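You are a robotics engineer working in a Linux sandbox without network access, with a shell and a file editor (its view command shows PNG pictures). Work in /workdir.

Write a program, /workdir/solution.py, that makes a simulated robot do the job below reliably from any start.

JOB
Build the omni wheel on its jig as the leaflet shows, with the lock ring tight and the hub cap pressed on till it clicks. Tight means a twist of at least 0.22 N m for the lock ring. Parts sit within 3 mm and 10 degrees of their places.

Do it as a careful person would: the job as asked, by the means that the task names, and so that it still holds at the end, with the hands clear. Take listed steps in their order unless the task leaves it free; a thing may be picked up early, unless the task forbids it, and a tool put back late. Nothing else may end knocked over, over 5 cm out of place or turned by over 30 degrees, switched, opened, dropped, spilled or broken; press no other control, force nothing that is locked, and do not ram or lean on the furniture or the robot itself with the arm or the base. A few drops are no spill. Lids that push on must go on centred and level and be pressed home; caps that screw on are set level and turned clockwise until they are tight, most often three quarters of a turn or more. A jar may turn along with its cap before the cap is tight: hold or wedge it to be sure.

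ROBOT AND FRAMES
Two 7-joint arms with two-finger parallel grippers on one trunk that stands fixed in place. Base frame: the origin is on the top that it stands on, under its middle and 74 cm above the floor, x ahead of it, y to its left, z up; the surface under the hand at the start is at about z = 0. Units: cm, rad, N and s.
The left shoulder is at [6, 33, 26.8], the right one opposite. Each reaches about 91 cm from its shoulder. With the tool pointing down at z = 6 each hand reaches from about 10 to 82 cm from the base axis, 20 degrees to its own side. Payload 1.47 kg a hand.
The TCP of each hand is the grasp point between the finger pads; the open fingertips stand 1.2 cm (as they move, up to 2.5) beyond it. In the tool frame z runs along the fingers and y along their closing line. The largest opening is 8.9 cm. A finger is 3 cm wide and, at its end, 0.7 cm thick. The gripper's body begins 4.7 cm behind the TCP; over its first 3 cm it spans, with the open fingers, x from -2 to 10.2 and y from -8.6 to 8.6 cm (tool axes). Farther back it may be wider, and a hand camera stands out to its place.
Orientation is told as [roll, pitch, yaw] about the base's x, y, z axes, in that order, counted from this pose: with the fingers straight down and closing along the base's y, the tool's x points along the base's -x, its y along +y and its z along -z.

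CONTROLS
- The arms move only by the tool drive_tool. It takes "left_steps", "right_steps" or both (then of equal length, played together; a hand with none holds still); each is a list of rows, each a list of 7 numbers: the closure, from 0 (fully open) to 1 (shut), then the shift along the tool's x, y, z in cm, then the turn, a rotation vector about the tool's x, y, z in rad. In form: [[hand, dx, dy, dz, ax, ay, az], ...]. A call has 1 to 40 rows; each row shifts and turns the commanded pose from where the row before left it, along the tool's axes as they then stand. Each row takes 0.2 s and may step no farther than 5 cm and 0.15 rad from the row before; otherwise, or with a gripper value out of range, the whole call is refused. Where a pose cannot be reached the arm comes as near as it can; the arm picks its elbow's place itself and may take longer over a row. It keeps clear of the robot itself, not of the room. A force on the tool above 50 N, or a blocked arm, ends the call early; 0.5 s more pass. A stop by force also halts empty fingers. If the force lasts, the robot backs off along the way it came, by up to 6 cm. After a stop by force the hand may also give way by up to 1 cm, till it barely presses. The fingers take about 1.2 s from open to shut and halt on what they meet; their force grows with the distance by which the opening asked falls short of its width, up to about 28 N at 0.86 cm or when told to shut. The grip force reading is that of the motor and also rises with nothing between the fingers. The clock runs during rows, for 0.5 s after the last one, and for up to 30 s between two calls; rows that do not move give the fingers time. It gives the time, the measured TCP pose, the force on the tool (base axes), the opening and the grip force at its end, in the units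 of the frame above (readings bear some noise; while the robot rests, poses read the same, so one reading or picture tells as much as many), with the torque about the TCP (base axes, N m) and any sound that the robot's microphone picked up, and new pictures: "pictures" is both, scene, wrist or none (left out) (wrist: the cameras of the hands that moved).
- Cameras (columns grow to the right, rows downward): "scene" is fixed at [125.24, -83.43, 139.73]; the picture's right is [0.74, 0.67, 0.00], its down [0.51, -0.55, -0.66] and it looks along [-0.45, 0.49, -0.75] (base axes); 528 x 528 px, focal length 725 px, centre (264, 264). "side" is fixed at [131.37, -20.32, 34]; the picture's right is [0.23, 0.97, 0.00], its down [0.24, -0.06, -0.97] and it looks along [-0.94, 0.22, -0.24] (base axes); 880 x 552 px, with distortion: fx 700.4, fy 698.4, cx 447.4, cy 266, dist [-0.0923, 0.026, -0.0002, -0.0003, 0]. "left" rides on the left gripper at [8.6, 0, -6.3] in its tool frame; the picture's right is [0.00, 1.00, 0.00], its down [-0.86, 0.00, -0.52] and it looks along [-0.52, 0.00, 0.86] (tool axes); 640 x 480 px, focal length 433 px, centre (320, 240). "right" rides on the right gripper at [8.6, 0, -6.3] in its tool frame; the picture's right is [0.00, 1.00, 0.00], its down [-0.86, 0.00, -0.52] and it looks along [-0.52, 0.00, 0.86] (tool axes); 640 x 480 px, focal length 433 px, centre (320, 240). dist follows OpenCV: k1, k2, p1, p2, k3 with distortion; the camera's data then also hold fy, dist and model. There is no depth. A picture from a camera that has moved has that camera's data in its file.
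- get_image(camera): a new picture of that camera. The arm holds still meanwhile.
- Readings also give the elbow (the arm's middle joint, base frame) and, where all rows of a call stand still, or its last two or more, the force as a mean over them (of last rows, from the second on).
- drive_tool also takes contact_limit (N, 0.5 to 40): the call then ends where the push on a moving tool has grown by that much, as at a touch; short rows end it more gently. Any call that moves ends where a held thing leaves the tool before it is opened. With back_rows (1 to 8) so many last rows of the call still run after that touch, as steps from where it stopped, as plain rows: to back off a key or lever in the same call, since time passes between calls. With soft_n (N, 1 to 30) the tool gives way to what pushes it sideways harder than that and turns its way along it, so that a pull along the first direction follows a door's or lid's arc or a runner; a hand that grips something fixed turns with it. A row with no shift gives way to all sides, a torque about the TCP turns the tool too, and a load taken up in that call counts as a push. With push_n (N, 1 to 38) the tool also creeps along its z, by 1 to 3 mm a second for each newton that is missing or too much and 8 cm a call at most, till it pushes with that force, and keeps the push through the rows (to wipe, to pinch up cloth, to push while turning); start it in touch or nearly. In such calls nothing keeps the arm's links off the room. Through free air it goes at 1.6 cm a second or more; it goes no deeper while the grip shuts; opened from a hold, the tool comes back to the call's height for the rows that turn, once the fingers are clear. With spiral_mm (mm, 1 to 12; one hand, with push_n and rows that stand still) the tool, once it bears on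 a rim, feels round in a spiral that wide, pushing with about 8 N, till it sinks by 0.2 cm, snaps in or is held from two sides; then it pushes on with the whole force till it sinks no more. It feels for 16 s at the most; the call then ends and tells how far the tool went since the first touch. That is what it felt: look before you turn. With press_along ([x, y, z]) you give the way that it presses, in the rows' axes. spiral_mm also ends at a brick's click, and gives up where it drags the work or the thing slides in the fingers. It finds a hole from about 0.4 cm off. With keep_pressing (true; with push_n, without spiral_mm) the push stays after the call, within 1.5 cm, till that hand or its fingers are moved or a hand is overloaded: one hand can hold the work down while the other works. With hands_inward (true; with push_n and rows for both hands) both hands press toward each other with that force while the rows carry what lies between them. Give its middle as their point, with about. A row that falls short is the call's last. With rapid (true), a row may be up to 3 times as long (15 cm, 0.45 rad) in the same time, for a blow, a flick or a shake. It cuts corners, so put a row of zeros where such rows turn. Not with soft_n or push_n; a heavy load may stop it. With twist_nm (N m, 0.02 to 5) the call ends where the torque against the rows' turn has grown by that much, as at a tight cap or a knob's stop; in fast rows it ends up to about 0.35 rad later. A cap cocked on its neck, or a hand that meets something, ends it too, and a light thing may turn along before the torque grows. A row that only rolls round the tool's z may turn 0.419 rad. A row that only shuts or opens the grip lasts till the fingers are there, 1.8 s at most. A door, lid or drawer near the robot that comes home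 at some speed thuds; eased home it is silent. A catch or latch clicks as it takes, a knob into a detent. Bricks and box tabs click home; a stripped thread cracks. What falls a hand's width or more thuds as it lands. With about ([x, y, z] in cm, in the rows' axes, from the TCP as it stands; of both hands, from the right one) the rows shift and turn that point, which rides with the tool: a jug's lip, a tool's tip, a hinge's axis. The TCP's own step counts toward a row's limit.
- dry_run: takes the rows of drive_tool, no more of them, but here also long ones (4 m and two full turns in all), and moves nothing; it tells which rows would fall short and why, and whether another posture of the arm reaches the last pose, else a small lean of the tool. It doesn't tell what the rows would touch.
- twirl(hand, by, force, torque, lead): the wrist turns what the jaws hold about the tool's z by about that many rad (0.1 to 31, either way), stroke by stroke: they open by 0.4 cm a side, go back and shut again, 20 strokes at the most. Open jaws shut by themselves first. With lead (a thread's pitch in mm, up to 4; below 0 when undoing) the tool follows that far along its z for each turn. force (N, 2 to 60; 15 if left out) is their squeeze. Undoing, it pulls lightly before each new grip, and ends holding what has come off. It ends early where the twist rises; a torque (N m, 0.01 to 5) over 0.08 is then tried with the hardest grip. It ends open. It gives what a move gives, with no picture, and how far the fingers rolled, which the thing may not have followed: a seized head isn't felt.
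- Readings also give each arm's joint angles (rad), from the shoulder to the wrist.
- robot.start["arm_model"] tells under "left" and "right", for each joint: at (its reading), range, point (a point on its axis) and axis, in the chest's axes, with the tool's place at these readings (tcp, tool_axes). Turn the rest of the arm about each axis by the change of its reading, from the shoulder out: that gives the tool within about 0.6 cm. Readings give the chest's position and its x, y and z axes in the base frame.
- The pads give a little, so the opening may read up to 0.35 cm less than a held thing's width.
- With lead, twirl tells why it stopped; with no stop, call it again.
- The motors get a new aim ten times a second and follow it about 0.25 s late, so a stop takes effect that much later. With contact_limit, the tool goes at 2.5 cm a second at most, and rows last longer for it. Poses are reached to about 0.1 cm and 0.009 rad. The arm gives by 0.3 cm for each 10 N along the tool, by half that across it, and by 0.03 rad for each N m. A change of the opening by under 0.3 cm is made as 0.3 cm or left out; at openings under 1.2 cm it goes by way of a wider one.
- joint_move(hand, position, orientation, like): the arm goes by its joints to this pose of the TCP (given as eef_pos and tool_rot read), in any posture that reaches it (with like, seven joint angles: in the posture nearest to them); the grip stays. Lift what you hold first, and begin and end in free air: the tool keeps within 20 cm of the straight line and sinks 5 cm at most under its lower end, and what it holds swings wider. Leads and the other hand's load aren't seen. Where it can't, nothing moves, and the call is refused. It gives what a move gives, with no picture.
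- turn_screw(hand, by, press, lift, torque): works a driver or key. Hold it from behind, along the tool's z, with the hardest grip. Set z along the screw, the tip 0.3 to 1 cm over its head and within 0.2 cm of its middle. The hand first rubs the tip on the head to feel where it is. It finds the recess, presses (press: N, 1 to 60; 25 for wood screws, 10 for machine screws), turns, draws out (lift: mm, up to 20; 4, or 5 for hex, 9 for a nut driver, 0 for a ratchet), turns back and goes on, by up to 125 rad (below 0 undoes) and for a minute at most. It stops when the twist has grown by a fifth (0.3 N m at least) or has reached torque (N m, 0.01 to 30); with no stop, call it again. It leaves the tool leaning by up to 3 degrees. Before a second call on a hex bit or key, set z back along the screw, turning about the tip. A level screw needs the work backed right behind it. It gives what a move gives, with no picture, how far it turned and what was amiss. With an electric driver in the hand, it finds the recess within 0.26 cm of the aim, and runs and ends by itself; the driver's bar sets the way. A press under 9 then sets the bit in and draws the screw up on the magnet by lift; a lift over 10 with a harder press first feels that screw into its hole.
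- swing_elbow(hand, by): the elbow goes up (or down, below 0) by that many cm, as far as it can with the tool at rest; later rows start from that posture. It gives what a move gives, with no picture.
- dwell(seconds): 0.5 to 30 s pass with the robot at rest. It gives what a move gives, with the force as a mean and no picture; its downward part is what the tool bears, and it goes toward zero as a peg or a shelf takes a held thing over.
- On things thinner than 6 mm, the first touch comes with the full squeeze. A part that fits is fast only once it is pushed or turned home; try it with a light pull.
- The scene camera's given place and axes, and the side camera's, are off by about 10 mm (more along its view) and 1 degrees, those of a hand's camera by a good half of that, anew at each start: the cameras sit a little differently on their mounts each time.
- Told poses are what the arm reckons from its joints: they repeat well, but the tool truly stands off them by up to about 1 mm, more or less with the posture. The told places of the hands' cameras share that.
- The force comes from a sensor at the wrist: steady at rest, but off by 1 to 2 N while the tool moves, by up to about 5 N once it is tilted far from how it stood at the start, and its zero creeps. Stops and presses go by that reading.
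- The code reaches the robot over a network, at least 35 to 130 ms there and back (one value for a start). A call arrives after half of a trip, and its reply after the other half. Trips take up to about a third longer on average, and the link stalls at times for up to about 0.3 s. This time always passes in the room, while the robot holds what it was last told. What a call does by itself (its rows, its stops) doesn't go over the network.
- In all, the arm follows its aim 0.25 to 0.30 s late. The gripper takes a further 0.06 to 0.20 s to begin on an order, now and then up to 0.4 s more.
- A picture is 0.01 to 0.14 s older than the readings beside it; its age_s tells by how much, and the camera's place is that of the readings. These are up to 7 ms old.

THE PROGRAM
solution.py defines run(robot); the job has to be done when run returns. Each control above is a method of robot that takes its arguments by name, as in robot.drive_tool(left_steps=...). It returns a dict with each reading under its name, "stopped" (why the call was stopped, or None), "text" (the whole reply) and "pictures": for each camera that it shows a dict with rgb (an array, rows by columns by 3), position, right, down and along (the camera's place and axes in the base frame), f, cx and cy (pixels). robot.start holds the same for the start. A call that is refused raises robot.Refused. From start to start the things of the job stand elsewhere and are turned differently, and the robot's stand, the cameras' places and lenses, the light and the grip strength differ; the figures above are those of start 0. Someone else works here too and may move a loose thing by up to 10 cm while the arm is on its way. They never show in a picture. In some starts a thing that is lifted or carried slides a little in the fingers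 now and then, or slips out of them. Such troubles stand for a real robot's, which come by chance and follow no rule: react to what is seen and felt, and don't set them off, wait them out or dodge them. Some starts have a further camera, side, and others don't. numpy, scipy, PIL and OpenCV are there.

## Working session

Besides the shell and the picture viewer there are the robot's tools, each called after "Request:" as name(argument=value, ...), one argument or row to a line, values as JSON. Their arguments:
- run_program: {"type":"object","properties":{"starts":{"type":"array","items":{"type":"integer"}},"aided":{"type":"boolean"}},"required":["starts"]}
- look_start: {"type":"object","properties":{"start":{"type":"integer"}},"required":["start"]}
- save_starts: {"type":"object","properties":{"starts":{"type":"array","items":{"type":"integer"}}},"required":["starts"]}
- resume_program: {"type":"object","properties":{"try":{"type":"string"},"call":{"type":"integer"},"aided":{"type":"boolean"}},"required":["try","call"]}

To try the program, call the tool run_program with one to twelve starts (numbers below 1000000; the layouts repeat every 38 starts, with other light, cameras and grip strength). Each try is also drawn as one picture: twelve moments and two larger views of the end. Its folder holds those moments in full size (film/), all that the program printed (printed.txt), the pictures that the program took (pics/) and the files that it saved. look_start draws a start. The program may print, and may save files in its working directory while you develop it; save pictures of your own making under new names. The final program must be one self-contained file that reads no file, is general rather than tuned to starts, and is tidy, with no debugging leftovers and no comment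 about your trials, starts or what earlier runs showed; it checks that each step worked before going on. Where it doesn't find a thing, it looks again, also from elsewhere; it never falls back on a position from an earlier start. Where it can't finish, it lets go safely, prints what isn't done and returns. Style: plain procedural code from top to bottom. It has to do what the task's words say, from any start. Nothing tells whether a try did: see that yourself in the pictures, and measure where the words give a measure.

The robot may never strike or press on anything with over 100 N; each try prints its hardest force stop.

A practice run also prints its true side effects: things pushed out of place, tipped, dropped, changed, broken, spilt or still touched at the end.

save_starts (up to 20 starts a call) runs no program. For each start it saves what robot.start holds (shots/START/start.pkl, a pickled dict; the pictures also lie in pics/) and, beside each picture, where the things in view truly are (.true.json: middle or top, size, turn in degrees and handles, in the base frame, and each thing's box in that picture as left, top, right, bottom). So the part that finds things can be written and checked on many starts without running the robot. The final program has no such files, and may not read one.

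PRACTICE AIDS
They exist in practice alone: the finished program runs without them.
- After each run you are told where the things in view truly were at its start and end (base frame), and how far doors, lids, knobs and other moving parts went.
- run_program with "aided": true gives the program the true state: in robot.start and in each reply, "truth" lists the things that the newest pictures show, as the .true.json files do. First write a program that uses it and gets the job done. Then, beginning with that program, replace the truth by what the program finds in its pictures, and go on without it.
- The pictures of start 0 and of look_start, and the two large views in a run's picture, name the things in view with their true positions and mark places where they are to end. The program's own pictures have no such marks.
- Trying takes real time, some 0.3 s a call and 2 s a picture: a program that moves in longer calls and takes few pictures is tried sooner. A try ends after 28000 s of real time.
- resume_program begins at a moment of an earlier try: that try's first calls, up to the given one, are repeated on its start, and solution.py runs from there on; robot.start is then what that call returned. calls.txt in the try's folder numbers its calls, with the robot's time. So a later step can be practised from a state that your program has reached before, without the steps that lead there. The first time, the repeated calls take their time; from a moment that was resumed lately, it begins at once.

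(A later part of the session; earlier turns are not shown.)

View /workdir/runs/072_start2166/film.png

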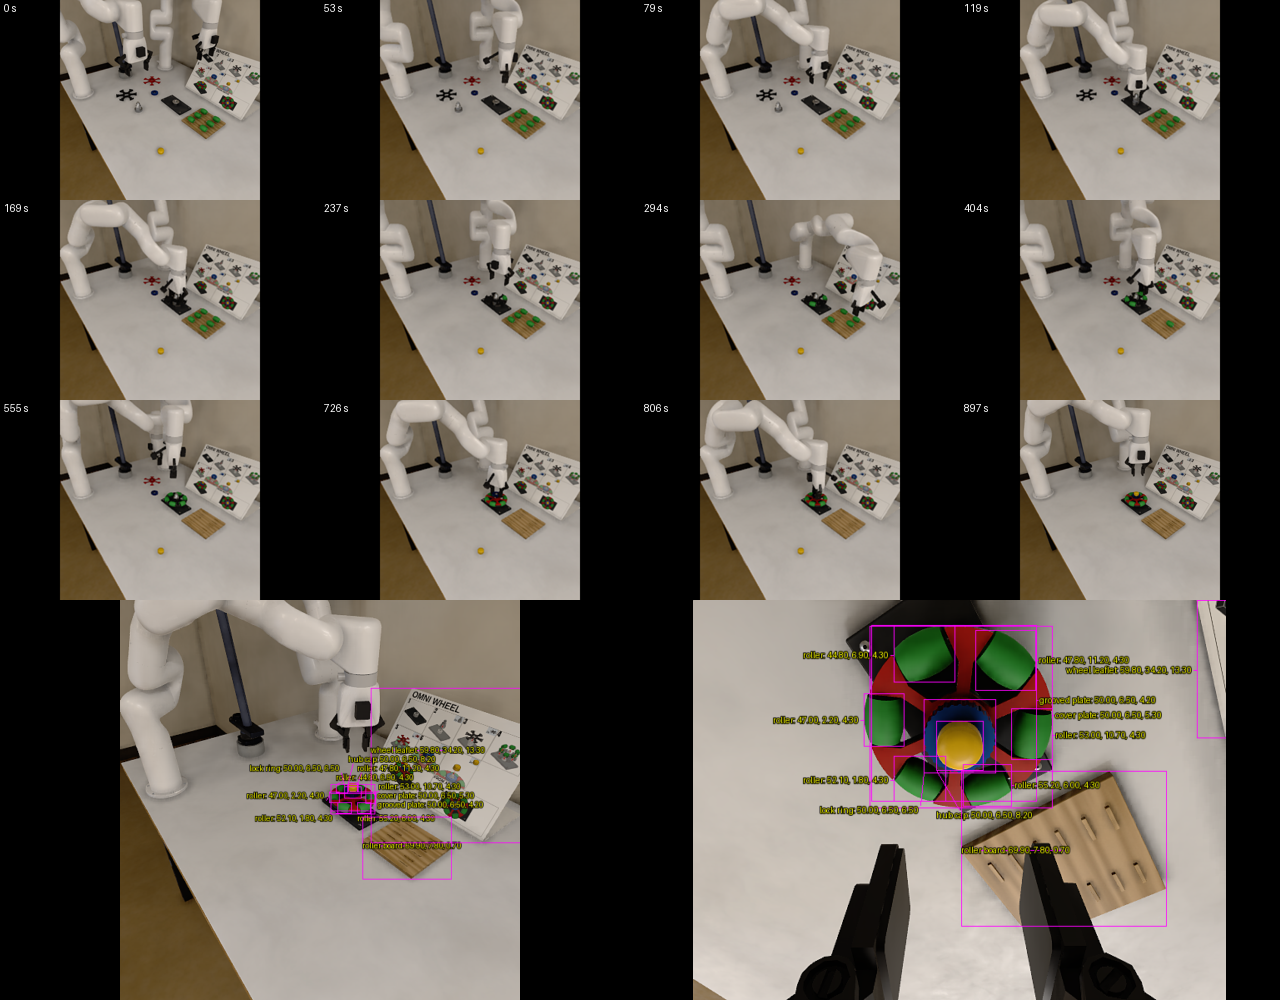

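Request:
run_program(
  starts=[2175,2176,2177,2178,2179,2180,2181,2182,2183,2184,2185,2186],
  aided=false,
)

```text
start 2175: the program ran to its end; ended at 789 s after 512 calls; force stops 0; side effects: none; picture: runs/073_start2175/film.png
truly, at the start (base frame, cm): wheel hub middle [24.3, -30.6, 2.8], turned 152.0 degrees; grooved plate middle [1.4, 14.5, 0.5], turned -104.0 degrees; cover plate middle [29.0, 0.6, 0.7], turned -153.0 degrees; roller middle [20.1, -40.9, 2.4], turned -178.0 degrees; roller middle [20.3, -48.9, 2.4], turned 2.0 degrees; roller middle [25.1, -40.7, 2.4], turned -178.0 degrees; roller middle [25.3, -48.7, 2.4], turned 2.0 degrees; roller middle [30.1, -40.5, 2.4], turned -178.0 degrees; roller middle [30.4, -48.5, 2.4], turned -178.0 degrees; lock ring middle [10.3, -21.5, 0.6], turned -13.0 degrees; hub cap middle [37.4, -32.7, 0.8], turned -145.0 degrees; wheel leaflet middle [52.7, -28.3, 13.3], turned -93.0 degrees; roller board middle [25.2, -44.7, 0.7], turned -88.0 degrees
truly, at the end (base frame, cm): wheel hub middle [26.5, -15.0, 5.3], turned 145.0 degrees; grooved plate middle [26.5, -15.0, 4.2], turned -155.0 degrees; cover plate middle [26.5, -15.0, 5.3], turned -156.0 degrees; roller middle [26.0, -20.2, 4.3], turned -95.0 degrees; roller middle [21.7, -17.2, 4.3], turned 25.0 degrees; roller middle [22.2, -12.0, 4.3], turned -34.0 degrees; roller middle [30.7, -18.0, 4.3], turned -35.0 degrees; roller middle [31.1, -12.9, 4.3], turned 25.0 degrees; roller middle [26.9, -9.9, 4.3], turned 85.0 degrees; lock ring middle [26.5, -15.0, 6.5], turned -128.0 degrees; hub cap middle [26.5, -15.0, 8.2], turned -147.0 degrees; wheel leaflet middle [52.7, -28.3, 13.3], turned -93.0 degrees; roller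 board middle [25.3, -44.7, 0.7], turned -88.0 degrees
The wheel is built.

start 2176: the program ran to its end; ended at 1001 s after 584 calls; force stops 0; side effects: none; picture: runs/073_start2176/film.png
truly, at the start (base frame, cm): wheel hub middle [10.4, -10.3, 2.8], turned 113.0 degrees; grooved plate middle [15.3, 6.7, 0.5], turned -4.0 degrees; cover plate middle [40.4, 2.5, 0.7], turned 3.0 degrees; roller middle [20.6, -43.0, 2.4], turned -180.0 degrees; roller middle [20.6, -51.0, 2.4], turned 0.0 degrees; roller middle [25.6, -43.0, 2.4], turned -180.0 degrees; roller middle [25.6, -51.0, 2.4], turned 0.0 degrees; roller middle [30.6, -43.0, 2.4], turned -180.0 degrees; roller middle [30.7, -51.0, 2.4], turned -180.0 degrees; lock ring middle [32.8, -33.4, 0.6], turned 67.0 degrees; hub cap middle [10.5, -52.7, 0.8], turned 21.0 degrees; wheel leaflet middle [49.2, -30.2, 13.3], turned -92.0 degrees
truly, at the end (base frame, cm): wheel hub middle [21.5, -25.0, 5.3], turned 146.0 degrees; grooved plate middle [21.5, -25.0, 4.2], turned 26.0 degrees; cover plate middle [21.5, -25.0, 5.3], turned -94.0 degrees; roller middle [21.0, -30.2, 4.3], turned -94.0 degrees; roller middle [16.7, -27.3, 4.3], turned 26.0 degrees; roller middle [25.8, -27.9, 4.3], turned 145.0 degrees; roller middle [17.2, -22.1, 4.3], turned 145.0 degrees; roller middle [21.9, -19.8, 4.3], turned -95.0 degrees; roller middle [26.1, -22.8, 4.3], turned -155.0 degrees; lock ring middle [21.5, -25.0, 6.5], turned 32.0 degrees; hub cap middle [21.5, -25.0, 8.2], turned 169.0 degrees; wheel leaflet middle [49.2, -30.2, 13.3], turned -92.0 degrees; roller board middle [25.6, -47.0, 0.7], turned -90.0 degrees
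hub cap: the grip is not right
The wheel is built.

start 2177: the program ran to its end; ended at 754 s after 471 calls; force stops 0; side effects: none; picture: runs/073_start2177/film.png
truly, at the start (base frame, cm): wheel hub middle [20.1, -33.0, 2.8], turned -158.0 degrees; grooved plate middle [29.0, 8.1, 0.5], turned 78.0 degrees; cover plate middle [20.8, -14.3, 0.7], turned -64.0 degrees; roller middle [21.7, -45.7, 2.4], turned 180.0 degrees; roller middle [21.6, -53.7, 2.4], turned 0.0 degrees; roller middle [26.7, -45.8, 2.4], turned 180.0 degrees; roller middle [26.6, -53.8, 2.4], turned 0.0 degrees; roller middle [31.7, -45.8, 2.4], turned 180.0 degrees; roller middle [31.7, -53.8, 2.4], turned 180.0 degrees; lock ring middle [28.2, -35.3, 0.6], turned -127.0 degrees; hub cap middle [42.8, -47.0, 0.8], turned 72.0 degrees; wheel leaflet middle [64.6, -31.7, 13.3], turned -86.0 degrees; roller board middle [26.7, -49.8, 0.7], turned -90.0 degrees
truly, at the end (base frame, cm): wheel hub middle [36.5, -25.0, 5.3], turned -94.0 degrees; grooved plate middle [36.5, -25.0, 4.2], turned 85.0 degrees; cover plate middle [36.5, -25.0, 5.3], turned -35.0 degrees; roller middle [36.0, -30.1, 4.3], turned -95.0 degrees; roller middle [36.9, -19.8, 4.3], turned -95.0 degrees; roller middle [41.2, -22.8, 4.3], turned 25.0 degrees; roller middle [32.2, -22.0, 4.3], turned 145.0 degrees; roller middle [31.8, -27.2, 4.3], turned -156.0 degrees; roller middle [40.8, -28.1, 4.3], turned 145.0 degrees; lock ring middle [36.5, -25.0, 6.5], turned -150.0 degrees; hub cap middle [36.5, -25.0, 8.2], turned 102.0 degrees; wheel leaflet middle [64.6, -31.7, 13.3], turned -86.0 degrees; roller board middle [26.6, -49.8, 0.7], turned -91.0 degrees
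The wheel is built.

start 2178: the program ran to its end; ended at 808 s after 519 calls; force stops 0; side effects: none; picture: runs/073_start2178/film.png
truly, at the start (base frame, cm): wheel hub middle [21.2, -20.8, 2.8], turned -5.0 degrees; grooved plate middle [36.2, 20.9, 0.5], turned -98.0 degrees; cover plate middle [27.8, -2.1, 0.7], turned -72.0 degrees; roller middle [27.7, -35.8, 2.4], turned 163.0 degrees; roller middle [25.3, -43.4, 2.4], turned -17.0 degrees; roller middle [32.5, -37.2, 2.4], turned 163.0 degrees; roller middle [30.1, -44.8, 2.4], turned -17.0 degrees; roller middle [37.3, -38.6, 2.4], turned 163.0 degrees; roller middle [35.0, -46.3, 2.4], turned 163.0 degrees; lock ring middle [7.6, -46.9, 0.6], turned 46.0 degrees; hub cap middle [46.3, -29.5, 0.8], turned -67.0 degrees; wheel leaflet middle [60.8, -23.7, 13.3], turned -89.0 degrees
truly, at the end (base frame, cm): wheel hub middle [31.5, -20.0, 5.3], turned 26.0 degrees; grooved plate middle [31.5, -20.0, 4.2], turned -154.0 degrees; cover plate middle [31.5, -20.0, 5.3], turned -95.0 degrees; roller middle [26.8, -22.3, 4.3], turned 26.0 degrees; roller middle [31.9, -14.9, 4.3], turned -95.0 degrees; roller middle [36.3, -17.8, 4.3], turned -154.0 degrees; roller middle [31.1, -25.2, 4.3], turned -94.0 degrees; roller middle [27.3, -17.2, 4.3], turned 145.0 degrees; roller middle [35.8, -22.9, 4.3], turned -35.0 degrees; lock ring middle [31.5, -20.0, 6.5], turned -171.0 degrees; hub cap middle [31.5, -20.0, 8.2], turned -41.0 degrees; roller board middle [31.3, -41.0, 0.7], turned -107.0 degrees; wheel leaflet middle [60.8, -23.7, 13.3], turned -89.0 degrees
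The wheel is built.

start 2179: the program ran to its end; ended at 749 s after 465 calls; force stops 0; side effects: none; picture: runs/073_start2179/film.png
truly, at the start (base frame, cm): wheel hub middle [28.6, 14.5, 2.8], turned -74.0 degrees; grooved plate middle [0.5, 17.2, 0.5], turned 30.0 degrees; cover plate middle [27.9, 32.4, 0.7], turned -48.0 degrees; roller middle [50.9, -29.3, 2.4], turned -104.0 degrees; roller middle [58.6, -31.4, 2.4], turned 76.0 degrees; roller middle [52.2, -24.5, 2.4], turned -104.0 degrees; roller middle [59.9, -26.5, 2.4], turned 76.0 degrees; roller middle [53.4, -19.6, 2.4], turned -104.0 degrees; roller middle [61.2, -21.6, 2.4], turned -104.0 degrees; lock ring middle [28.1, -34.5, 0.6], turned 7.0 degrees; hub cap middle [43.9, 1.9, 0.8], turned -40.0 degrees; wheel leaflet middle [57.1, 10.8, 13.3], turned -43.0 degrees; roller board middle [56.0, -25.5, 0.7], turned -14.0 degrees
truly, at the end (base frame, cm): wheel hub middle [32.9, -2.5, 5.3], turned 130.0 degrees; grooved plate middle [32.9, -2.5, 4.1], turned -110.0 degrees; cover plate middle [32.9, -2.5, 5.3], turned -109.0 degrees; roller middle [29.5, 1.5, 4.3], turned -49.0 degrees; roller middle [31.2, -7.4, 4.3], turned 71.0 degrees; roller middle [36.2, -6.4, 4.3], turned -49.0 degrees; roller middle [38.0, -1.5, 4.3], turned -170.0 degrees; roller middle [27.8, -3.4, 4.3], turned -169.0 degrees; roller middle [34.6, 2.4, 4.3], turned 70.0 degrees; lock ring middle [32.9, -2.5, 6.5], turned 67.0 degrees; hub cap middle [32.9, -2.5, 8.2], turned 19.0 degrees; wheel leaflet middle [57.1, 10.8, 13.3], turned -43.0 degrees; roller board middle [56.0, -25.4, 0.7], turned -15.0 degrees
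The wheel is built.

start 2180: the program ran to its end; ended at 833 s after 536 calls; force stops 0; side effects: none; picture: runs/073_start2180/film.png
truly, at the start (base frame, cm): wheel hub middle [6.9, -14.0, 2.8], turned 120.0 degrees; grooved plate middle [16.5, -2.5, 0.5], turned 97.0 degrees; cover plate middle [34.6, -2.2, 0.7], turned 153.0 degrees; roller middle [10.5, -54.1, 2.4], turned -146.0 degrees; roller middle [14.9, -60.8, 2.4], turned 34.0 degrees; roller middle [14.7, -51.3, 2.4], turned -146.0 degrees; roller middle [19.1, -58.0, 2.4], turned 34.0 degrees; roller middle [18.8, -48.5, 2.4], turned -146.0 degrees; roller middle [23.3, -55.1, 2.4], turned -146.0 degrees; lock ring middle [42.9, -20.3, 0.6], turned 80.0 degrees; hub cap middle [42.7, -43.1, 0.8], turned -116.0 degrees; wheel leaflet middle [61.6, -28.3, 13.3], turned -91.0 degrees; roller board middle [16.9, -54.6, 0.7], turned -56.0 degrees
truly, at the end (base frame, cm): wheel hub middle [31.5, -25.0, 5.3], turned 145.0 degrees; grooved plate middle [31.5, -25.0, 4.1], turned 85.0 degrees; cover plate middle [31.5, -25.0, 5.3], turned 85.0 degrees; roller middle [31.0, -30.2, 4.3], turned -94.0 degrees; roller middle [31.9, -19.8, 4.3], turned 85.0 degrees; roller middle [26.7, -27.2, 4.3], turned 25.0 degrees; roller middle [27.2, -22.0, 4.3], turned -34.0 degrees; roller middle [35.7, -28.0, 4.3], turned -35.0 degrees; roller middle [36.2, -22.8, 4.3], turned 26.0 degrees; lock ring middle [31.5, -25.0, 6.5], turned 48.0 degrees; hub cap middle [31.5, -25.0, 8.2], turned -86.0 degrees; wheel leaflet middle [61.6, -28.3, 13.3], turned -91.0 degrees; roller board middle [16.9, -54.6, 0.7], turned -56.0 degrees
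cover plate: it slipped out of the fingers
The wheel is built.

start 2181: the program ran to its end; ended at 745 s after 473 calls; force stops 0; side effects: none; picture: runs/073_start2181/film.png
truly, at the start (base frame, cm): wheel hub middle [21.0, -24.7, 2.8], turned 103.0 degrees; grooved plate middle [33.0, 7.3, 0.5], turned 29.0 degrees; cover plate middle [18.0, -11.8, 0.7], turned 101.0 degrees; roller middle [25.8, -40.9, 2.4], turned -173.0 degrees; roller middle [26.6, -48.9, 2.4], turned 7.0 degrees; roller middle [30.7, -40.3, 2.4], turned -173.0 degrees; roller middle [31.6, -48.3, 2.4], turned 7.0 degrees; roller middle [35.7, -39.8, 2.4], turned -173.0 degrees; roller middle [36.6, -47.7, 2.4], turned -173.0 degrees; lock ring middle [21.7, -58.3, 0.6], turned 99.0 degrees; hub cap middle [30.3, -60.7, 0.8], turned 16.0 degrees; wheel leaflet middle [54.1, -37.5, 13.3], turned -95.0 degrees
truly, at the end (base frame, cm): wheel hub middle [31.5, -25.0, 5.3], turned 145.0 degrees; grooved plate middle [31.5, -25.0, 4.1], turned 25.0 degrees; cover plate middle [31.5, -25.0, 5.3], turned 85.0 degrees; roller middle [31.1, -30.2, 4.3], turned -96.0 degrees; roller middle [32.0, -19.9, 4.3], turned 85.0 degrees; roller middle [36.2, -22.8, 4.3], turned 25.0 degrees; roller middle [27.3, -22.0, 4.3], turned -35.0 degrees; roller middle [35.8, -27.9, 4.3], turned -35.0 degrees; roller middle [26.8, -27.2, 4.3], turned 25.0 degrees; lock ring middle [31.5, -25.0, 6.5], turned 149.0 degrees; hub cap middle [31.5, -25.0, 8.2], turned 76.0 degrees; wheel leaflet middle [54.1, -37.5, 13.3], turned -95.0 degrees; roller board middle [31.2, -44.3, 0.7], turned -83.0 degrees
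The wheel is built.

start 2182: the program ran to its end; ended at 780 s after 504 calls; force stops 0; side effects: none; picture: runs/073_start2182/film.png
truly, at the start (base frame, cm): wheel hub middle [43.4, 19.0, 2.8], turned 68.0 degrees; grooved plate middle [68.7, 0.5, 0.5], turned -127.0 degrees; cover plate middle [85.3, -11.2, 0.7], turned 88.0 degrees; roller middle [17.9, -3.4, 2.4], turned 123.0 degrees; roller middle [11.1, -7.6, 2.4], turned -57.0 degrees; roller middle [20.6, -7.6, 2.4], turned 123.0 degrees; roller middle [13.8, -11.8, 2.4], turned -57.0 degrees; roller middle [23.3, -11.8, 2.4], turned 123.0 degrees; roller middle [16.6, -16.1, 2.4], turned 123.0 degrees; lock ring middle [60.8, -18.7, 0.6], turned -38.0 degrees; hub cap middle [42.4, -19.5, 0.8], turned -157.0 degrees; wheel leaflet middle [49.5, -36.3, 13.3], turned 179.0 degrees; roller board middle [17.2, -9.7, 0.7], turned -147.0 degrees
truly, at the end (base frame, cm): wheel hub middle [50.0, -6.5, 5.3], turned 55.0 degrees; grooved plate middle [50.0, -6.5, 4.2], turned -126.0 degrees; cover plate middle [50.0, -6.5, 5.3], turned -6.0 degrees; roller middle [47.8, -1.7, 4.3], turned -66.0 degrees; roller middle [44.8, -6.0, 4.3], turned 175.0 degrees; roller middle [55.2, -7.0, 4.3], turned 174.0 degrees; roller middle [53.0, -2.2, 4.3], turned -126.0 degrees; roller middle [46.9, -10.7, 4.3], turned -125.0 degrees; roller middle [52.1, -11.2, 4.3], turned -66.0 degrees; lock ring middle [50.0, -6.5, 6.5], turned -46.0 degrees; hub cap middle [50.0, -6.5, 8.2], turned -142.0 degrees; wheel leaflet middle [49.5, -36.3, 13.3], turned 179.0 degrees; roller board middle [17.1, -9.5, 0.7], turned -147.0 degrees
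The wheel is built.

start 2183: the program ran to its end; ended at 773 s after 473 calls; force stops 0; side effects: none; picture: runs/073_start2183/film.png
truly, at the start (base frame, cm): wheel hub middle [37.1, -25.2, 2.8], turned 31.0 degrees; grooved plate middle [19.3, -2.7, 0.5], turned -59.0 degrees; cover plate middle [26.4, 23.8, 0.7], turned 90.0 degrees; roller middle [56.1, -35.3, 2.4], turned -100.0 degrees; roller middle [63.9, -36.8, 2.4], turned 80.0 degrees; roller middle [56.9, -30.3, 2.4], turned -100.0 degrees; roller middle [64.8, -31.8, 2.4], turned 80.0 degrees; roller middle [57.8, -25.4, 2.4], turned -100.0 degrees; roller middle [65.7, -26.8, 2.4], turned -100.0 degrees; lock ring middle [35.7, -39.9, 0.6], turned 103.0 degrees; hub cap middle [55.4, -13.6, 0.8], turned -175.0 degrees; wheel leaflet middle [64.8, 6.7, 13.3], turned -41.0 degrees; roller board middle [60.9, -31.1, 0.7], turned -10.0 degrees
truly, at the end (base frame, cm): wheel hub middle [40.0, -9.5, 5.3], turned 13.0 degrees; grooved plate middle [40.0, -9.6, 4.1], turned -48.0 degrees; cover plate middle [39.9, -9.6, 5.3], turned -47.0 degrees; roller middle [43.5, -13.4, 4.3], turned -47.0 degrees; roller middle [38.5, -14.5, 4.3], turned -108.0 degrees; roller middle [45.1, -8.4, 4.3], turned 12.0 degrees; roller middle [35.0, -10.7, 4.3], turned -168.0 degrees; roller middle [41.6, -4.6, 4.3], turned -108.0 degrees; roller middle [36.5, -5.7, 4.3], turned -48.0 degrees; lock ring middle [40.0, -9.5, 6.5], turned 62.0 degrees; hub cap middle [40.0, -9.5, 8.2], turned 68.0 degrees; wheel leaflet middle [64.8, 6.7, 13.3], turned -41.0 degrees; roller board middle [60.9, -31.1, 0.7], turned -10.0 degrees
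cover plate: it is not to be seen there
The wheel is built.

start 2184: the program ran to its end; ended at 738 s after 480 calls; force stops 0; side effects: none; picture: runs/073_start2184/film.png
truly, at the start (base frame, cm): wheel hub middle [29.8, -31.7, 2.8], turned -124.0 degrees; grooved plate middle [27.4, 24.7, 0.5], turned 166.0 degrees; cover plate middle [52.5, 17.4, 0.7], turned -166.0 degrees; roller middle [29.6, -42.9, 2.4], turned 170.0 degrees; roller middle [28.1, -50.7, 2.4], turned -10.0 degrees; roller middle [34.5, -43.7, 2.4], turned 170.0 degrees; roller middle [33.0, -51.6, 2.4], turned -10.0 degrees; roller middle [39.4, -44.6, 2.4], turned 170.0 degrees; roller middle [38.1, -52.5, 2.4], turned 170.0 degrees; lock ring middle [11.8, -20.2, 0.6], turned -77.0 degrees; hub cap middle [38.5, -31.8, 0.8], turned 37.0 degrees; wheel leaflet middle [58.3, -17.1, 13.3], turned -102.0 degrees; roller board middle [33.8, -47.7, 0.7], turned -100.0 degrees
truly, at the end (base frame, cm): wheel hub middle [36.5, -15.0, 5.3], turned -95.0 degrees; grooved plate middle [36.5, -15.0, 4.2], turned 144.0 degrees; cover plate middle [36.5, -15.0, 5.3], turned -155.0 degrees; roller middle [32.2, -12.0, 4.3], turned -36.0 degrees; roller middle [40.7, -18.1, 4.3], turned 144.0 degrees; roller middle [37.0, -9.9, 4.3], turned 85.0 degrees; roller middle [31.8, -17.1, 4.3], turned -156.0 degrees; roller middle [35.9, -20.2, 4.3], turned 84.0 degrees; roller middle [41.1, -12.9, 4.3], turned 24.0 degrees; lock ring middle [36.5, -15.0, 6.5], turned -70.0 degrees; hub cap middle [36.5, -15.0, 8.2], turned 36.0 degrees; wheel leaflet middle [58.3, -17.1, 13.3], turned -102.0 degrees; roller board middle [33.8, -47.7, 0.7], turned -100.0 degrees
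The wheel is built.

start 2185: the program ran to its end; ended at 821 s after 527 calls; force stops 0; side effects: none; picture: runs/073_start2185/film.png
truly, at the start (base frame, cm): wheel hub middle [16.8, -4.5, 2.8], turned 77.0 degrees; grooved plate middle [24.1, 16.8, 0.5], turned -89.0 degrees; cover plate middle [33.3, -1.8, 0.7], turned -34.0 degrees; roller middle [22.4, -37.6, 2.4], turned 143.0 degrees; roller middle [17.5, -44.0, 2.4], turned -37.0 degrees; roller middle [26.4, -40.7, 2.4], turned 143.0 degrees; roller middle [21.5, -47.0, 2.4], turned -37.0 degrees; roller middle [30.3, -43.7, 2.4], turned 143.0 degrees; roller middle [25.5, -50.1, 2.4], turned 143.0 degrees; lock ring middle [6.1, -22.9, 0.6], turned 100.0 degrees; hub cap middle [40.4, -23.4, 0.8], turned -23.0 degrees; wheel leaflet middle [56.2, -33.6, 13.3], turned -87.0 degrees
truly, at the end (base frame, cm): wheel hub middle [26.5, -20.0, 5.3], turned 87.0 degrees; grooved plate middle [26.5, -20.0, 4.2], turned -93.0 degrees; cover plate middle [26.5, -20.0, 5.3], turned -33.0 degrees; roller middle [31.2, -17.6, 4.3], turned -154.0 degrees; roller middle [21.9, -22.3, 4.3], turned -154.0 degrees; roller middle [26.2, -25.1, 4.3], turned -93.0 degrees; roller middle [30.8, -22.8, 4.3], turned -33.0 degrees; roller middle [22.1, -17.1, 4.3], turned -34.0 degrees; roller middle [26.8, -14.8, 4.3], turned -93.0 degrees; lock ring middle [26.5, -20.0, 6.5], turned 24.0 degrees; hub cap middle [26.5, -20.0, 8.2], turned -38.0 degrees; roller board middle [23.8, -43.8, 0.7], turned -127.0 degrees; wheel leaflet middle [56.2, -33.6, 13.3], turned -87.0 degrees
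roller: it has been moved
roller: it is not where it seemed to be
The wheel is built.

start 2186: the program ran to its end; ended at 776 s after 495 calls; force stops 0; side effects: none; picture: runs/073_start2186/film.png
truly, at the start (base frame, cm): wheel hub middle [30.7, 20.9, 2.8], turned 127.0 degrees; grooved plate middle [-9.8, 19.0, 0.5], turned 12.0 degrees; cover plate middle [12.6, 14.3, 0.7], turned -107.0 degrees; roller middle [32.5, -24.6, 2.4], turned -107.0 degrees; roller middle [40.1, -27.0, 2.4], turned 73.0 degrees; roller middle [34.0, -19.8, 2.4], turned -107.0 degrees; roller middle [41.6, -22.3, 2.4], turned 73.0 degrees; roller middle [35.5, -15.0, 2.4], turned -107.0 degrees; roller middle [43.1, -17.4, 2.4], turned -107.0 degrees; lock ring middle [18.1, -8.9, 0.6], turned 66.0 degrees; hub cap middle [16.4, 0.3, 0.8], turned 39.0 degrees; wheel leaflet middle [51.9, 21.6, 13.3], turned -45.0 degrees; roller board middle [37.8, -21.0, 0.7], turned -17.0 degrees
truly, at the end (base frame, cm): wheel hub middle [29.3, 1.1, 5.3], turned 70.0 degrees; grooved plate middle [29.3, 1.0, 4.2], turned 71.0 degrees; cover plate middle [29.3, 1.1, 5.3], turned 70.0 degrees; roller middle [32.7, -2.9, 4.3], turned 131.0 degrees; roller middle [31.0, 5.9, 4.3], turned 71.0 degrees; roller middle [25.9, 5.0, 4.3], turned 131.0 degrees; roller middle [27.6, -3.8, 4.3], turned -109.0 degrees; roller middle [34.4, 2.0, 4.3], turned 10.0 degrees; roller middle [24.2, 0.1, 4.3], turned 11.0 degrees; lock ring middle [29.3, 1.1, 6.5], turned 41.0 degrees; hub cap middle [29.3, 1.1, 8.2], turned 24.0 degrees; roller board middle [37.9, -20.7, 0.7], turned -17.0 degrees; wheel leaflet middle [51.9, 21.6, 13.3], turned -45.0 degrees
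hub: it is not where it seemed to be
hub: no hand reaches it
The wheel is built.
```

```bash
cd /workdir && cmp solution.py fallback_072.py && echo same; head -5 runs/073_start2183/calls.txt | cut -c1-250; echo; for d in runs/072_start* runs/073_start*; do echo "$d twirl=$(grep -c twirl $d/calls.txt) snap=$(grep -ci snap $d/calls.txt) thud=$(grep -ci thud $d/calls.txt) :: $(tr '\n' '|' < $d/printed.txt)"; done; grep -n "not to be seen there\|grip is not right\|not where it seemed\|it has been moved" solution.py
```

```text
same
1 25.5 s joint_move
2 27.4 s joint_move
3 29.1 s joint_move
4 30.6 s joint_move
5 32.3 s joint_move

runs/072_start2164 twirl=1 snap=0 thud=0 :: The wheel is built.|
runs/072_start2165 twirl=2 snap=0 thud=0 :: The wheel is built.|
runs/072_start2166 twirl=2 snap=0 thud=0 :: cover plate: it slipped out of the fingers|lock ring: it slipped out of the fingers|The wheel is built.|
runs/072_start2167 twirl=1 snap=0 thud=0 :: The wheel is built.|
runs/072_start2168 twirl=2 snap=0 thud=0 :: The wheel is built.|
runs/072_start2169 twirl=2 snap=0 thud=0 :: The wheel is built.|
runs/072_start2170 twirl=2 snap=0 thud=0 :: hub: no hand reaches it|hub cap: no free way for the left arm|hub cap: no free way for the left arm|hub cap: the right hand fell short|The wheel is built.|
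runs/072_start2171 twirl=2 snap=0 thud=0 :: The wheel is built.|
runs/072_start2172 twirl=1 snap=0 thud=0 :: grooved plate: it has been moved|The wheel is built.|
runs/072_start2173 twirl=1 snap=0 thud=0 :: cover plate: it has been moved|The wheel is built.|
runs/072_start2174 twirl=2 snap=0 thud=0 :: The wheel is built.|
runs/072_start2201 twirl=1 snap=0 thud=0 :: grooved plate: it slipped out of the fingers|The wheel is built.|
runs/073_start2175 twirl=2 snap=0 thud=0 :: The wheel is built.|
runs/073_start2176 twirl=2 snap=0 thud=0 :: hub cap: the grip is not right|The wheel is built.|
runs/073_start2177 twirl=2 snap=0 thud=0 :: The wheel is built.|
runs/073_start2178 twirl=2 snap=0 thud=0 :: The wheel is built.|
runs/073_start2179 twirl=1 snap=0 thud=0 :: The wheel is built.|
runs/073_start2180 twirl=2 snap=0 thud=0 :: cover plate: it slipped out of the fingers|The wheel is built.|
runs/073_start2181 twirl=2 snap=0 thud=0 :: The wheel is built.|
runs/073_start2182 twirl=2 snap=0 thud=0 :: The wheel is built.|
runs/073_start2183 twirl=1 snap=0 thud=0 :: cover plate: it is not to be seen there|The wheel is built.|
runs/073_start2184 twirl=2 snap=0 thud=0 :: The wheel is built.|
runs/073_start2185 twirl=2 snap=0 thud=0 :: roller: it has been moved|roller: it is not where it seemed to be|The wheel is built.|
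runs/073_start2186 twirl=1 snap=0 thud=0 :: hub: it is not where it seemed to be|hub: no hand reaches it|The wheel is built.|
1218:    raise Trouble("it is not to be seen there")
1484:        raise Trouble("it is not where it seemed to be")
1499:        raise Trouble("it has been moved")
1511:        raise Trouble("the grip is not right")
1659:        raise Trouble("the grip is not right")
```

View /workdir/runs/073_start2183/film.png

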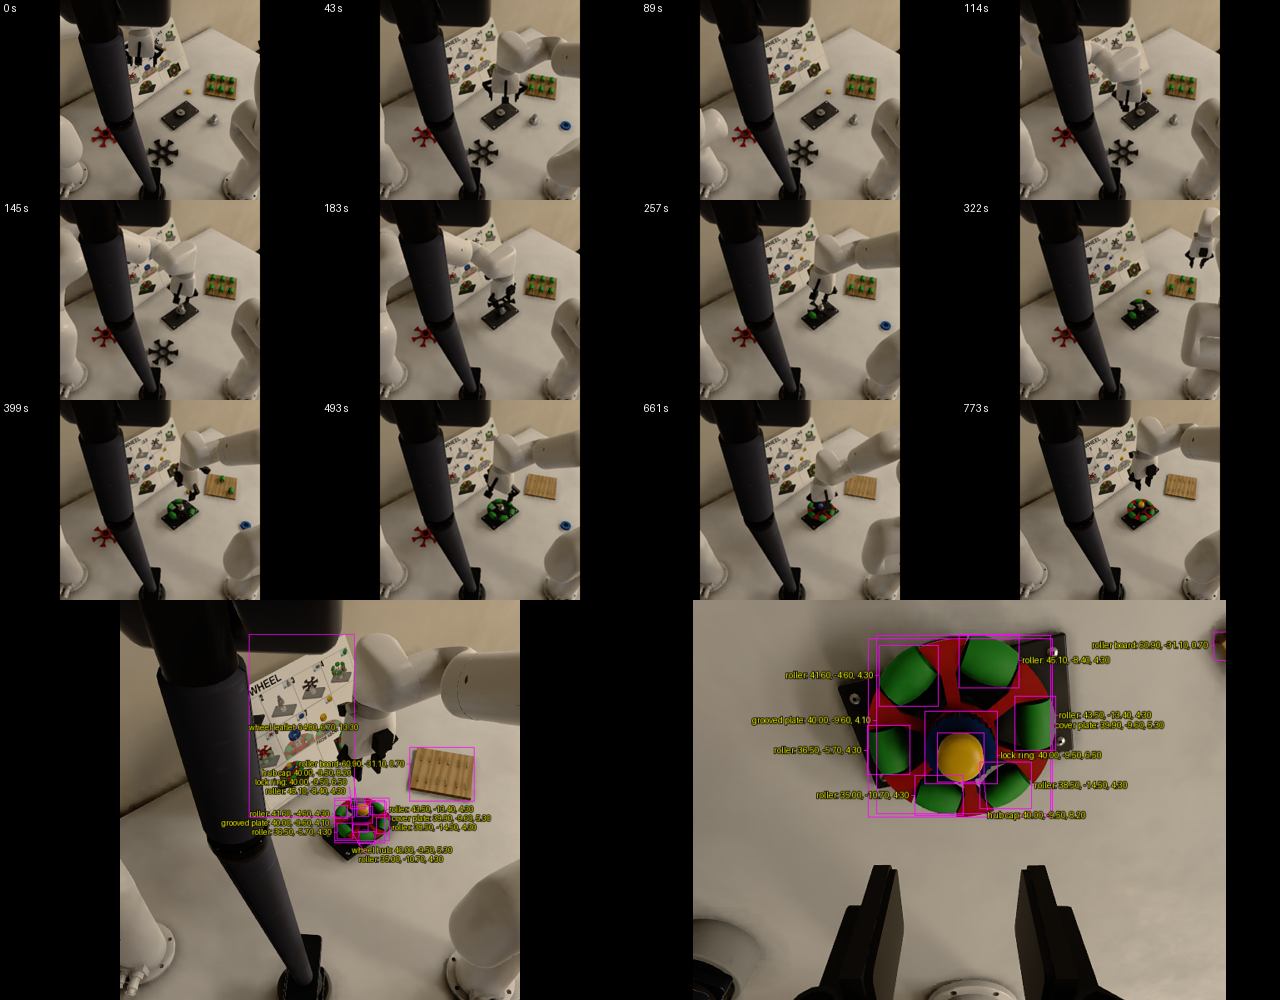

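View /workdir/runs/073_start2176/film.png

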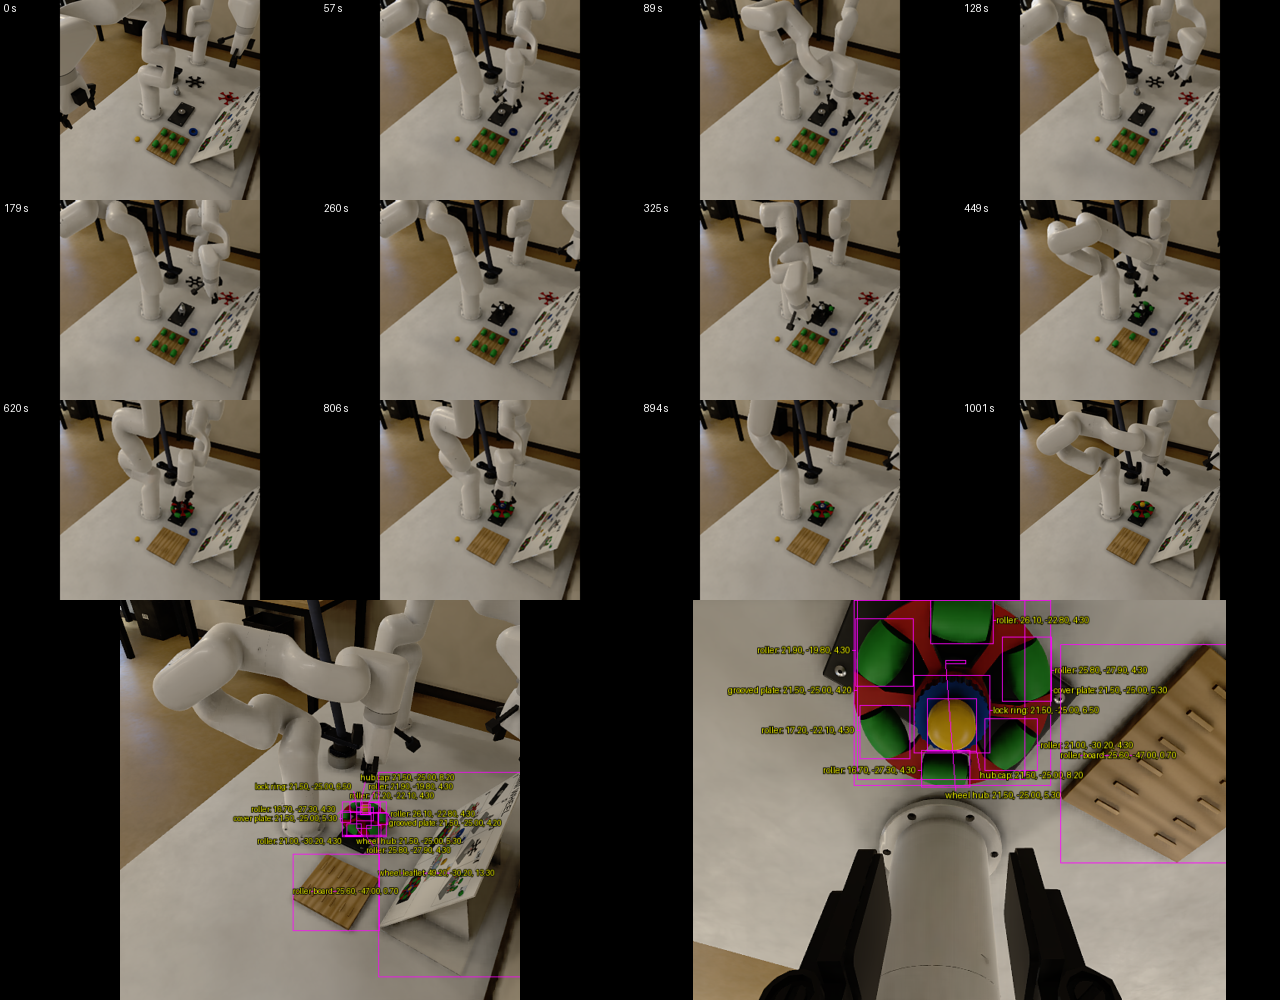

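```bash
cd /workdir && sed -n 1760,1937p solution.py; sed -n 1185,1220p solution.py
```

```text
            BUILT[name] = (kind, seat if kind == "roller" else shift(*pose[:2, 3], height, heading(pose)))
        elif was_home or pose is not None:
            remember(kind, seat)


def screw_on(hand, seat):
    """Runs the lock ring down in long strokes and tightens it; tells whether it came tight."""
    width, hold = GRIP["lock ring"][0], holds("lock ring", 0.0)[0]
    set_jaws(hand, width + 1.2)
    if not NOW[hand]["load"]:
        seat = go_over_seat(hand, "lock ring", hold)
        glide(hand, seat @ hold)
    NOW[hand]["load"] = None
    rolls = np.linspace(-2.8, 2.8, 15)
    sweep = np.c_[np.tile(joints(hand)[:6], (len(rolls), 1)), SIDE[hand] * rolls]
    make_room(hand, sweep)
    barred = rolls[leeway(hand, sweep, hand_balls(width + 1.2), obstacles("built")) < 0.3]
    first = barred[barred < roll(hand)].max(initial=-3.2) + 0.4
    last = barred[barred > roll(hand)].min(initial=3.2) - 0.4

    def roll_to(angle, **options):
        turn = angle - roll(hand)
        steps = int(abs(turn) / 0.4) + 1
        rows = [[NOW[hand]["closure"], 0, 0, 0, 0, 0, turn / steps] for _ in range(steps)]
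        lead = PITCH * turn / (2 * np.pi) if options else 0.0
        rows.insert(steps // 2, [NOW[hand]["closure"], 0, 0, lead, 0, 0, 0])
        NOW[hand]["aim"] = NOW[hand]["aim"] @ shift(z=lead, yaw=turn)
        return drive(hand, rows, **options)

    def new_grip(angle):
        set_jaws(hand, width + 1.2)
        roll_to(angle)
        glide(hand, shift(*seat[:2, 3], HOME["lock ring"] + 0.15, heading(NOW[hand]["aim"] @ DOWN)) @ hold)

    left = 2 * np.pi * ((seat[2, 3] - HOME["lock ring"]) / PITCH - 0.6)
    while left > 0.1 and last - first > 1:
        new_grip(first)
        set_jaws(hand, width - 1.3)
        if roll_to(min(last, first + left), twist_nm=0.2):
            break
        left -= last - first
    for _ in range(8):
        new_grip((first + last) / 2)
        stopped = order("twirl", hand=hand, by=6.3, force=20, torque=TWIST, lead=10 * PITCH)
        if "rose to the torque" in str(stopped):
            break
    set_jaws(hand, width + 1.6)
    rise(hand, 6)
    return "rose to the torque" in str(stopped)


def tighten(hand, seat):
    """Screws the lock ring on and gives its pose. It isn't pulled at, for the whole wheel might come with it.

    Only a ring that spins freely on the cover plate is given up as loose: it lies the wrong way up.
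    """
    for _ in range(3):
        try:
            tight = screw_on(hand, seat)
            inspect("lock ring")
            if count("lock ring"):
                return BUILT["lock ring"][1] if tight else turned_over(*BUILT.pop("lock ring"))
        except Trouble as trouble:
            print(f"lock ring: {trouble}")
            recover()
    raise Trouble("the lock ring doesn't come tight on its seat")


def press_on(hand, seat):
    """Presses the hub cap home, in the fingers first and then, if it hasn't clicked, with their tips."""
    for force in (10, 16):
        if "snap" not in NOW["heard"]:
            press(hand, force)
    let_go(hand, 6)
    if "snap" not in NOW["heard"]:
        set_jaws(hand, 0.0)
        tips = shift(*seat[:2, 3], seat[2, 3] + CAP_HIGH + tip_reach(0.0), heading(tool(hand) @ DOWN)) @ DOWN
        glide(hand, shift(z=1.0) @ tips)
        glide(hand, shift(z=-1.0) @ tips, pace=0.25, contact_limit=4)
        press(hand, 30)
        rise(hand, 6)
    if "snap" in NOW["heard"]:
        BUILT["hub cap"] = ("hub cap", shift(*seat[:2, 3], HOME["hub cap"]))


def build_in(hand):
    """Puts the held part on its seat and gives the seat. The lock ring stays in the fingers, to be screwed on."""
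    kind, NOW["heard"] = NOW[hand]["load"][0], ""
    seat = bring(hand)
    if kind == "hub cap":
        press_on(hand, seat)
    elif kind != "lock ring":
        let_go(hand, 6)
    return seat


def recover():
    """Leaves both hands empty and above the things on the table."""
    for hand in HANDS:
        for step in (set_aside, put_down):
            if NOW[hand]["load"] and opening(hand) > OPEN * (1 - NOW[hand]["closure"]) + 0.6:
                with contextlib.suppress(Trouble):
                    rise(hand, max(0.1, 10 - load_at(hand)[2, 3]))
                    step(hand)
        if NOW[hand]["load"]:
            remember(NOW[hand]["load"][0], frame((*load_at(hand)[:2, 3], ASKEW), load_at(hand)[:3, :3]))
            NOW[hand]["load"] = None
            set_jaws(hand, opening(hand) + 1)
            order("dwell", seconds=2)
        if tool(hand)[2, 3] < 11:
            with contextlib.suppress(Trouble):
                set_jaws(hand, min(OPEN, opening(hand) + 1))
                rise(hand, 13 - tool(hand)[2, 3])


def count(kind):
    return sum(other == kind for other, _ in BUILT.values())


def due():
    """The kinds of part that are still to go on, in their order."""
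    return [kind for kind, number in PARTS.items() if count(kind) < number]


def mount(kind):
    """Fetches one part of this kind and builds it in, trying again where a step fails."""
    before = count(kind)
    for hand in HANDS:
        NOW[hand]["setbacks"] = 0
    for attempt, guess in zip(range(24), places(kind)):
        direct, seat = False, None
        try:
            if resting(kind, guess):
                hand, direct = take(kind, guess, 0.3 * attempt)
                if direct:
                    seat = build_in(hand)
                elif NOW[hand]["load"]:
                    set_aside(hand)
            else:
                retrieve(kind, guess, 0.3 * attempt)
                if kind in STRUCK:
                    inspect(STRUCK[kind])
        except Trouble as trouble:
            print(f"{kind}: {trouble}")
            if isinstance(trouble, Blocked):
                NOW[NOW["busy"]]["setbacks"] += 5
                SEEN[kind].append((1.0, guess))
            else:
                doubt(kind, guess)
            recover()
        if kind == "lock ring" and seat is not None:
            seat = tighten(hand, seat)
        elif kind != "lock ring" and direct and count(kind) == before:
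            inspect(kind)
        if count(kind) > before:
            SEEN[kind] = [(score, pose) for score, pose in SEEN[kind] if kind == "roller" and resting(kind, pose)]
        elif seat is not None:
            print(f"{kind}: it isn't home")
            remember(kind, seat)
        if count(kind) > before or due()[0] != kind:
            return
    raise Trouble(f"the {kind} could not be put on")


def run(robot):
    try:
        survey(robot)
        for _ in range(3 * sum(PARTS.values())):
            if due():
                mount(due()[0])
    except Trouble as trouble:
        print(f"Stopped: {trouble}.")
    recover()
    for hand in HANDS:
        if tool(hand)[2, 3] < 20:
            with contextlib.suppress(Trouble):
                rise(hand, 22 - tool(hand)[2, 3])
    print(f"Not put on: {', '.join(due())}." if due() else "The wheel is built.")
    """Marks what was seen at this place as perhaps lying askew, by raising it off the table."""
    SEEN[kind] = [(score, shift(*pose[:2, 3], ASKEW) if apart(pose, place) < 2.2 and resting(kind, pose) else pose)
                  for score, pose in SEEN[kind]]


def examine(kind, guess):
    """The pose, in any attitude, of a part that has fallen near the guess."""
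    known = [("roller", pose) for score, pose in SEEN["roller"] if score > 1.65 and resting("roller", pose)]
    alike = screens_for(kind) + [piece for part in known if kind == "roller" for piece in pieces(*part, 1.2)]
    if kind == "hub":  # it shows well against the jig's black base
        alike.pop()
    first = point = np.r_[guess[:2, 3], 2.0]
    for _ in range(6):
        shots = views_round(point, 38 if point is first else 24)
        for shot in shots:
            note(shot)
        pose, share = search(shots, kind, point, alike, hiding()[1:])
        if pose is None:
            break
        pose = shift(z=max(0.0, -lowest(kind, pose))) @ pose
        middle = apply(pose, middle_of(kind))
        if point is first or np.linalg.norm(middle - point) > 5:
            point = middle
        elif share < {"hub": 0.5, "grooved plate": 0.45}.get(kind, 0.62):
            alike, point = alike + pieces(kind, pose, 1.3), first
        elif kind == "roller":
            return shift(*middle, heading(pose)) @ leaning(-np.arcsin(pose[2, 0]))
        elif kind == "hub cap" and not bore_shows(shots, pose):
            return fit(shots, kind, turned_over(kind, pose), freedom(kind, 0.5, 0.5, 0.1), hiding())[0]
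        else:  # the ring and the grooved plate look alike from both sides
            upward = {"lock ring": guess[:3, 2] + [0, 0, 0.5], "grooved plate": (0, 0, 1)}.get(kind, pose[:3, 2])
            return pose if pose[:3, 2] @ upward > 0 else turned_over(kind, pose)
    SEEN[kind].append((1.0, guess))
    raise Trouble("it is not to be seen there")
```

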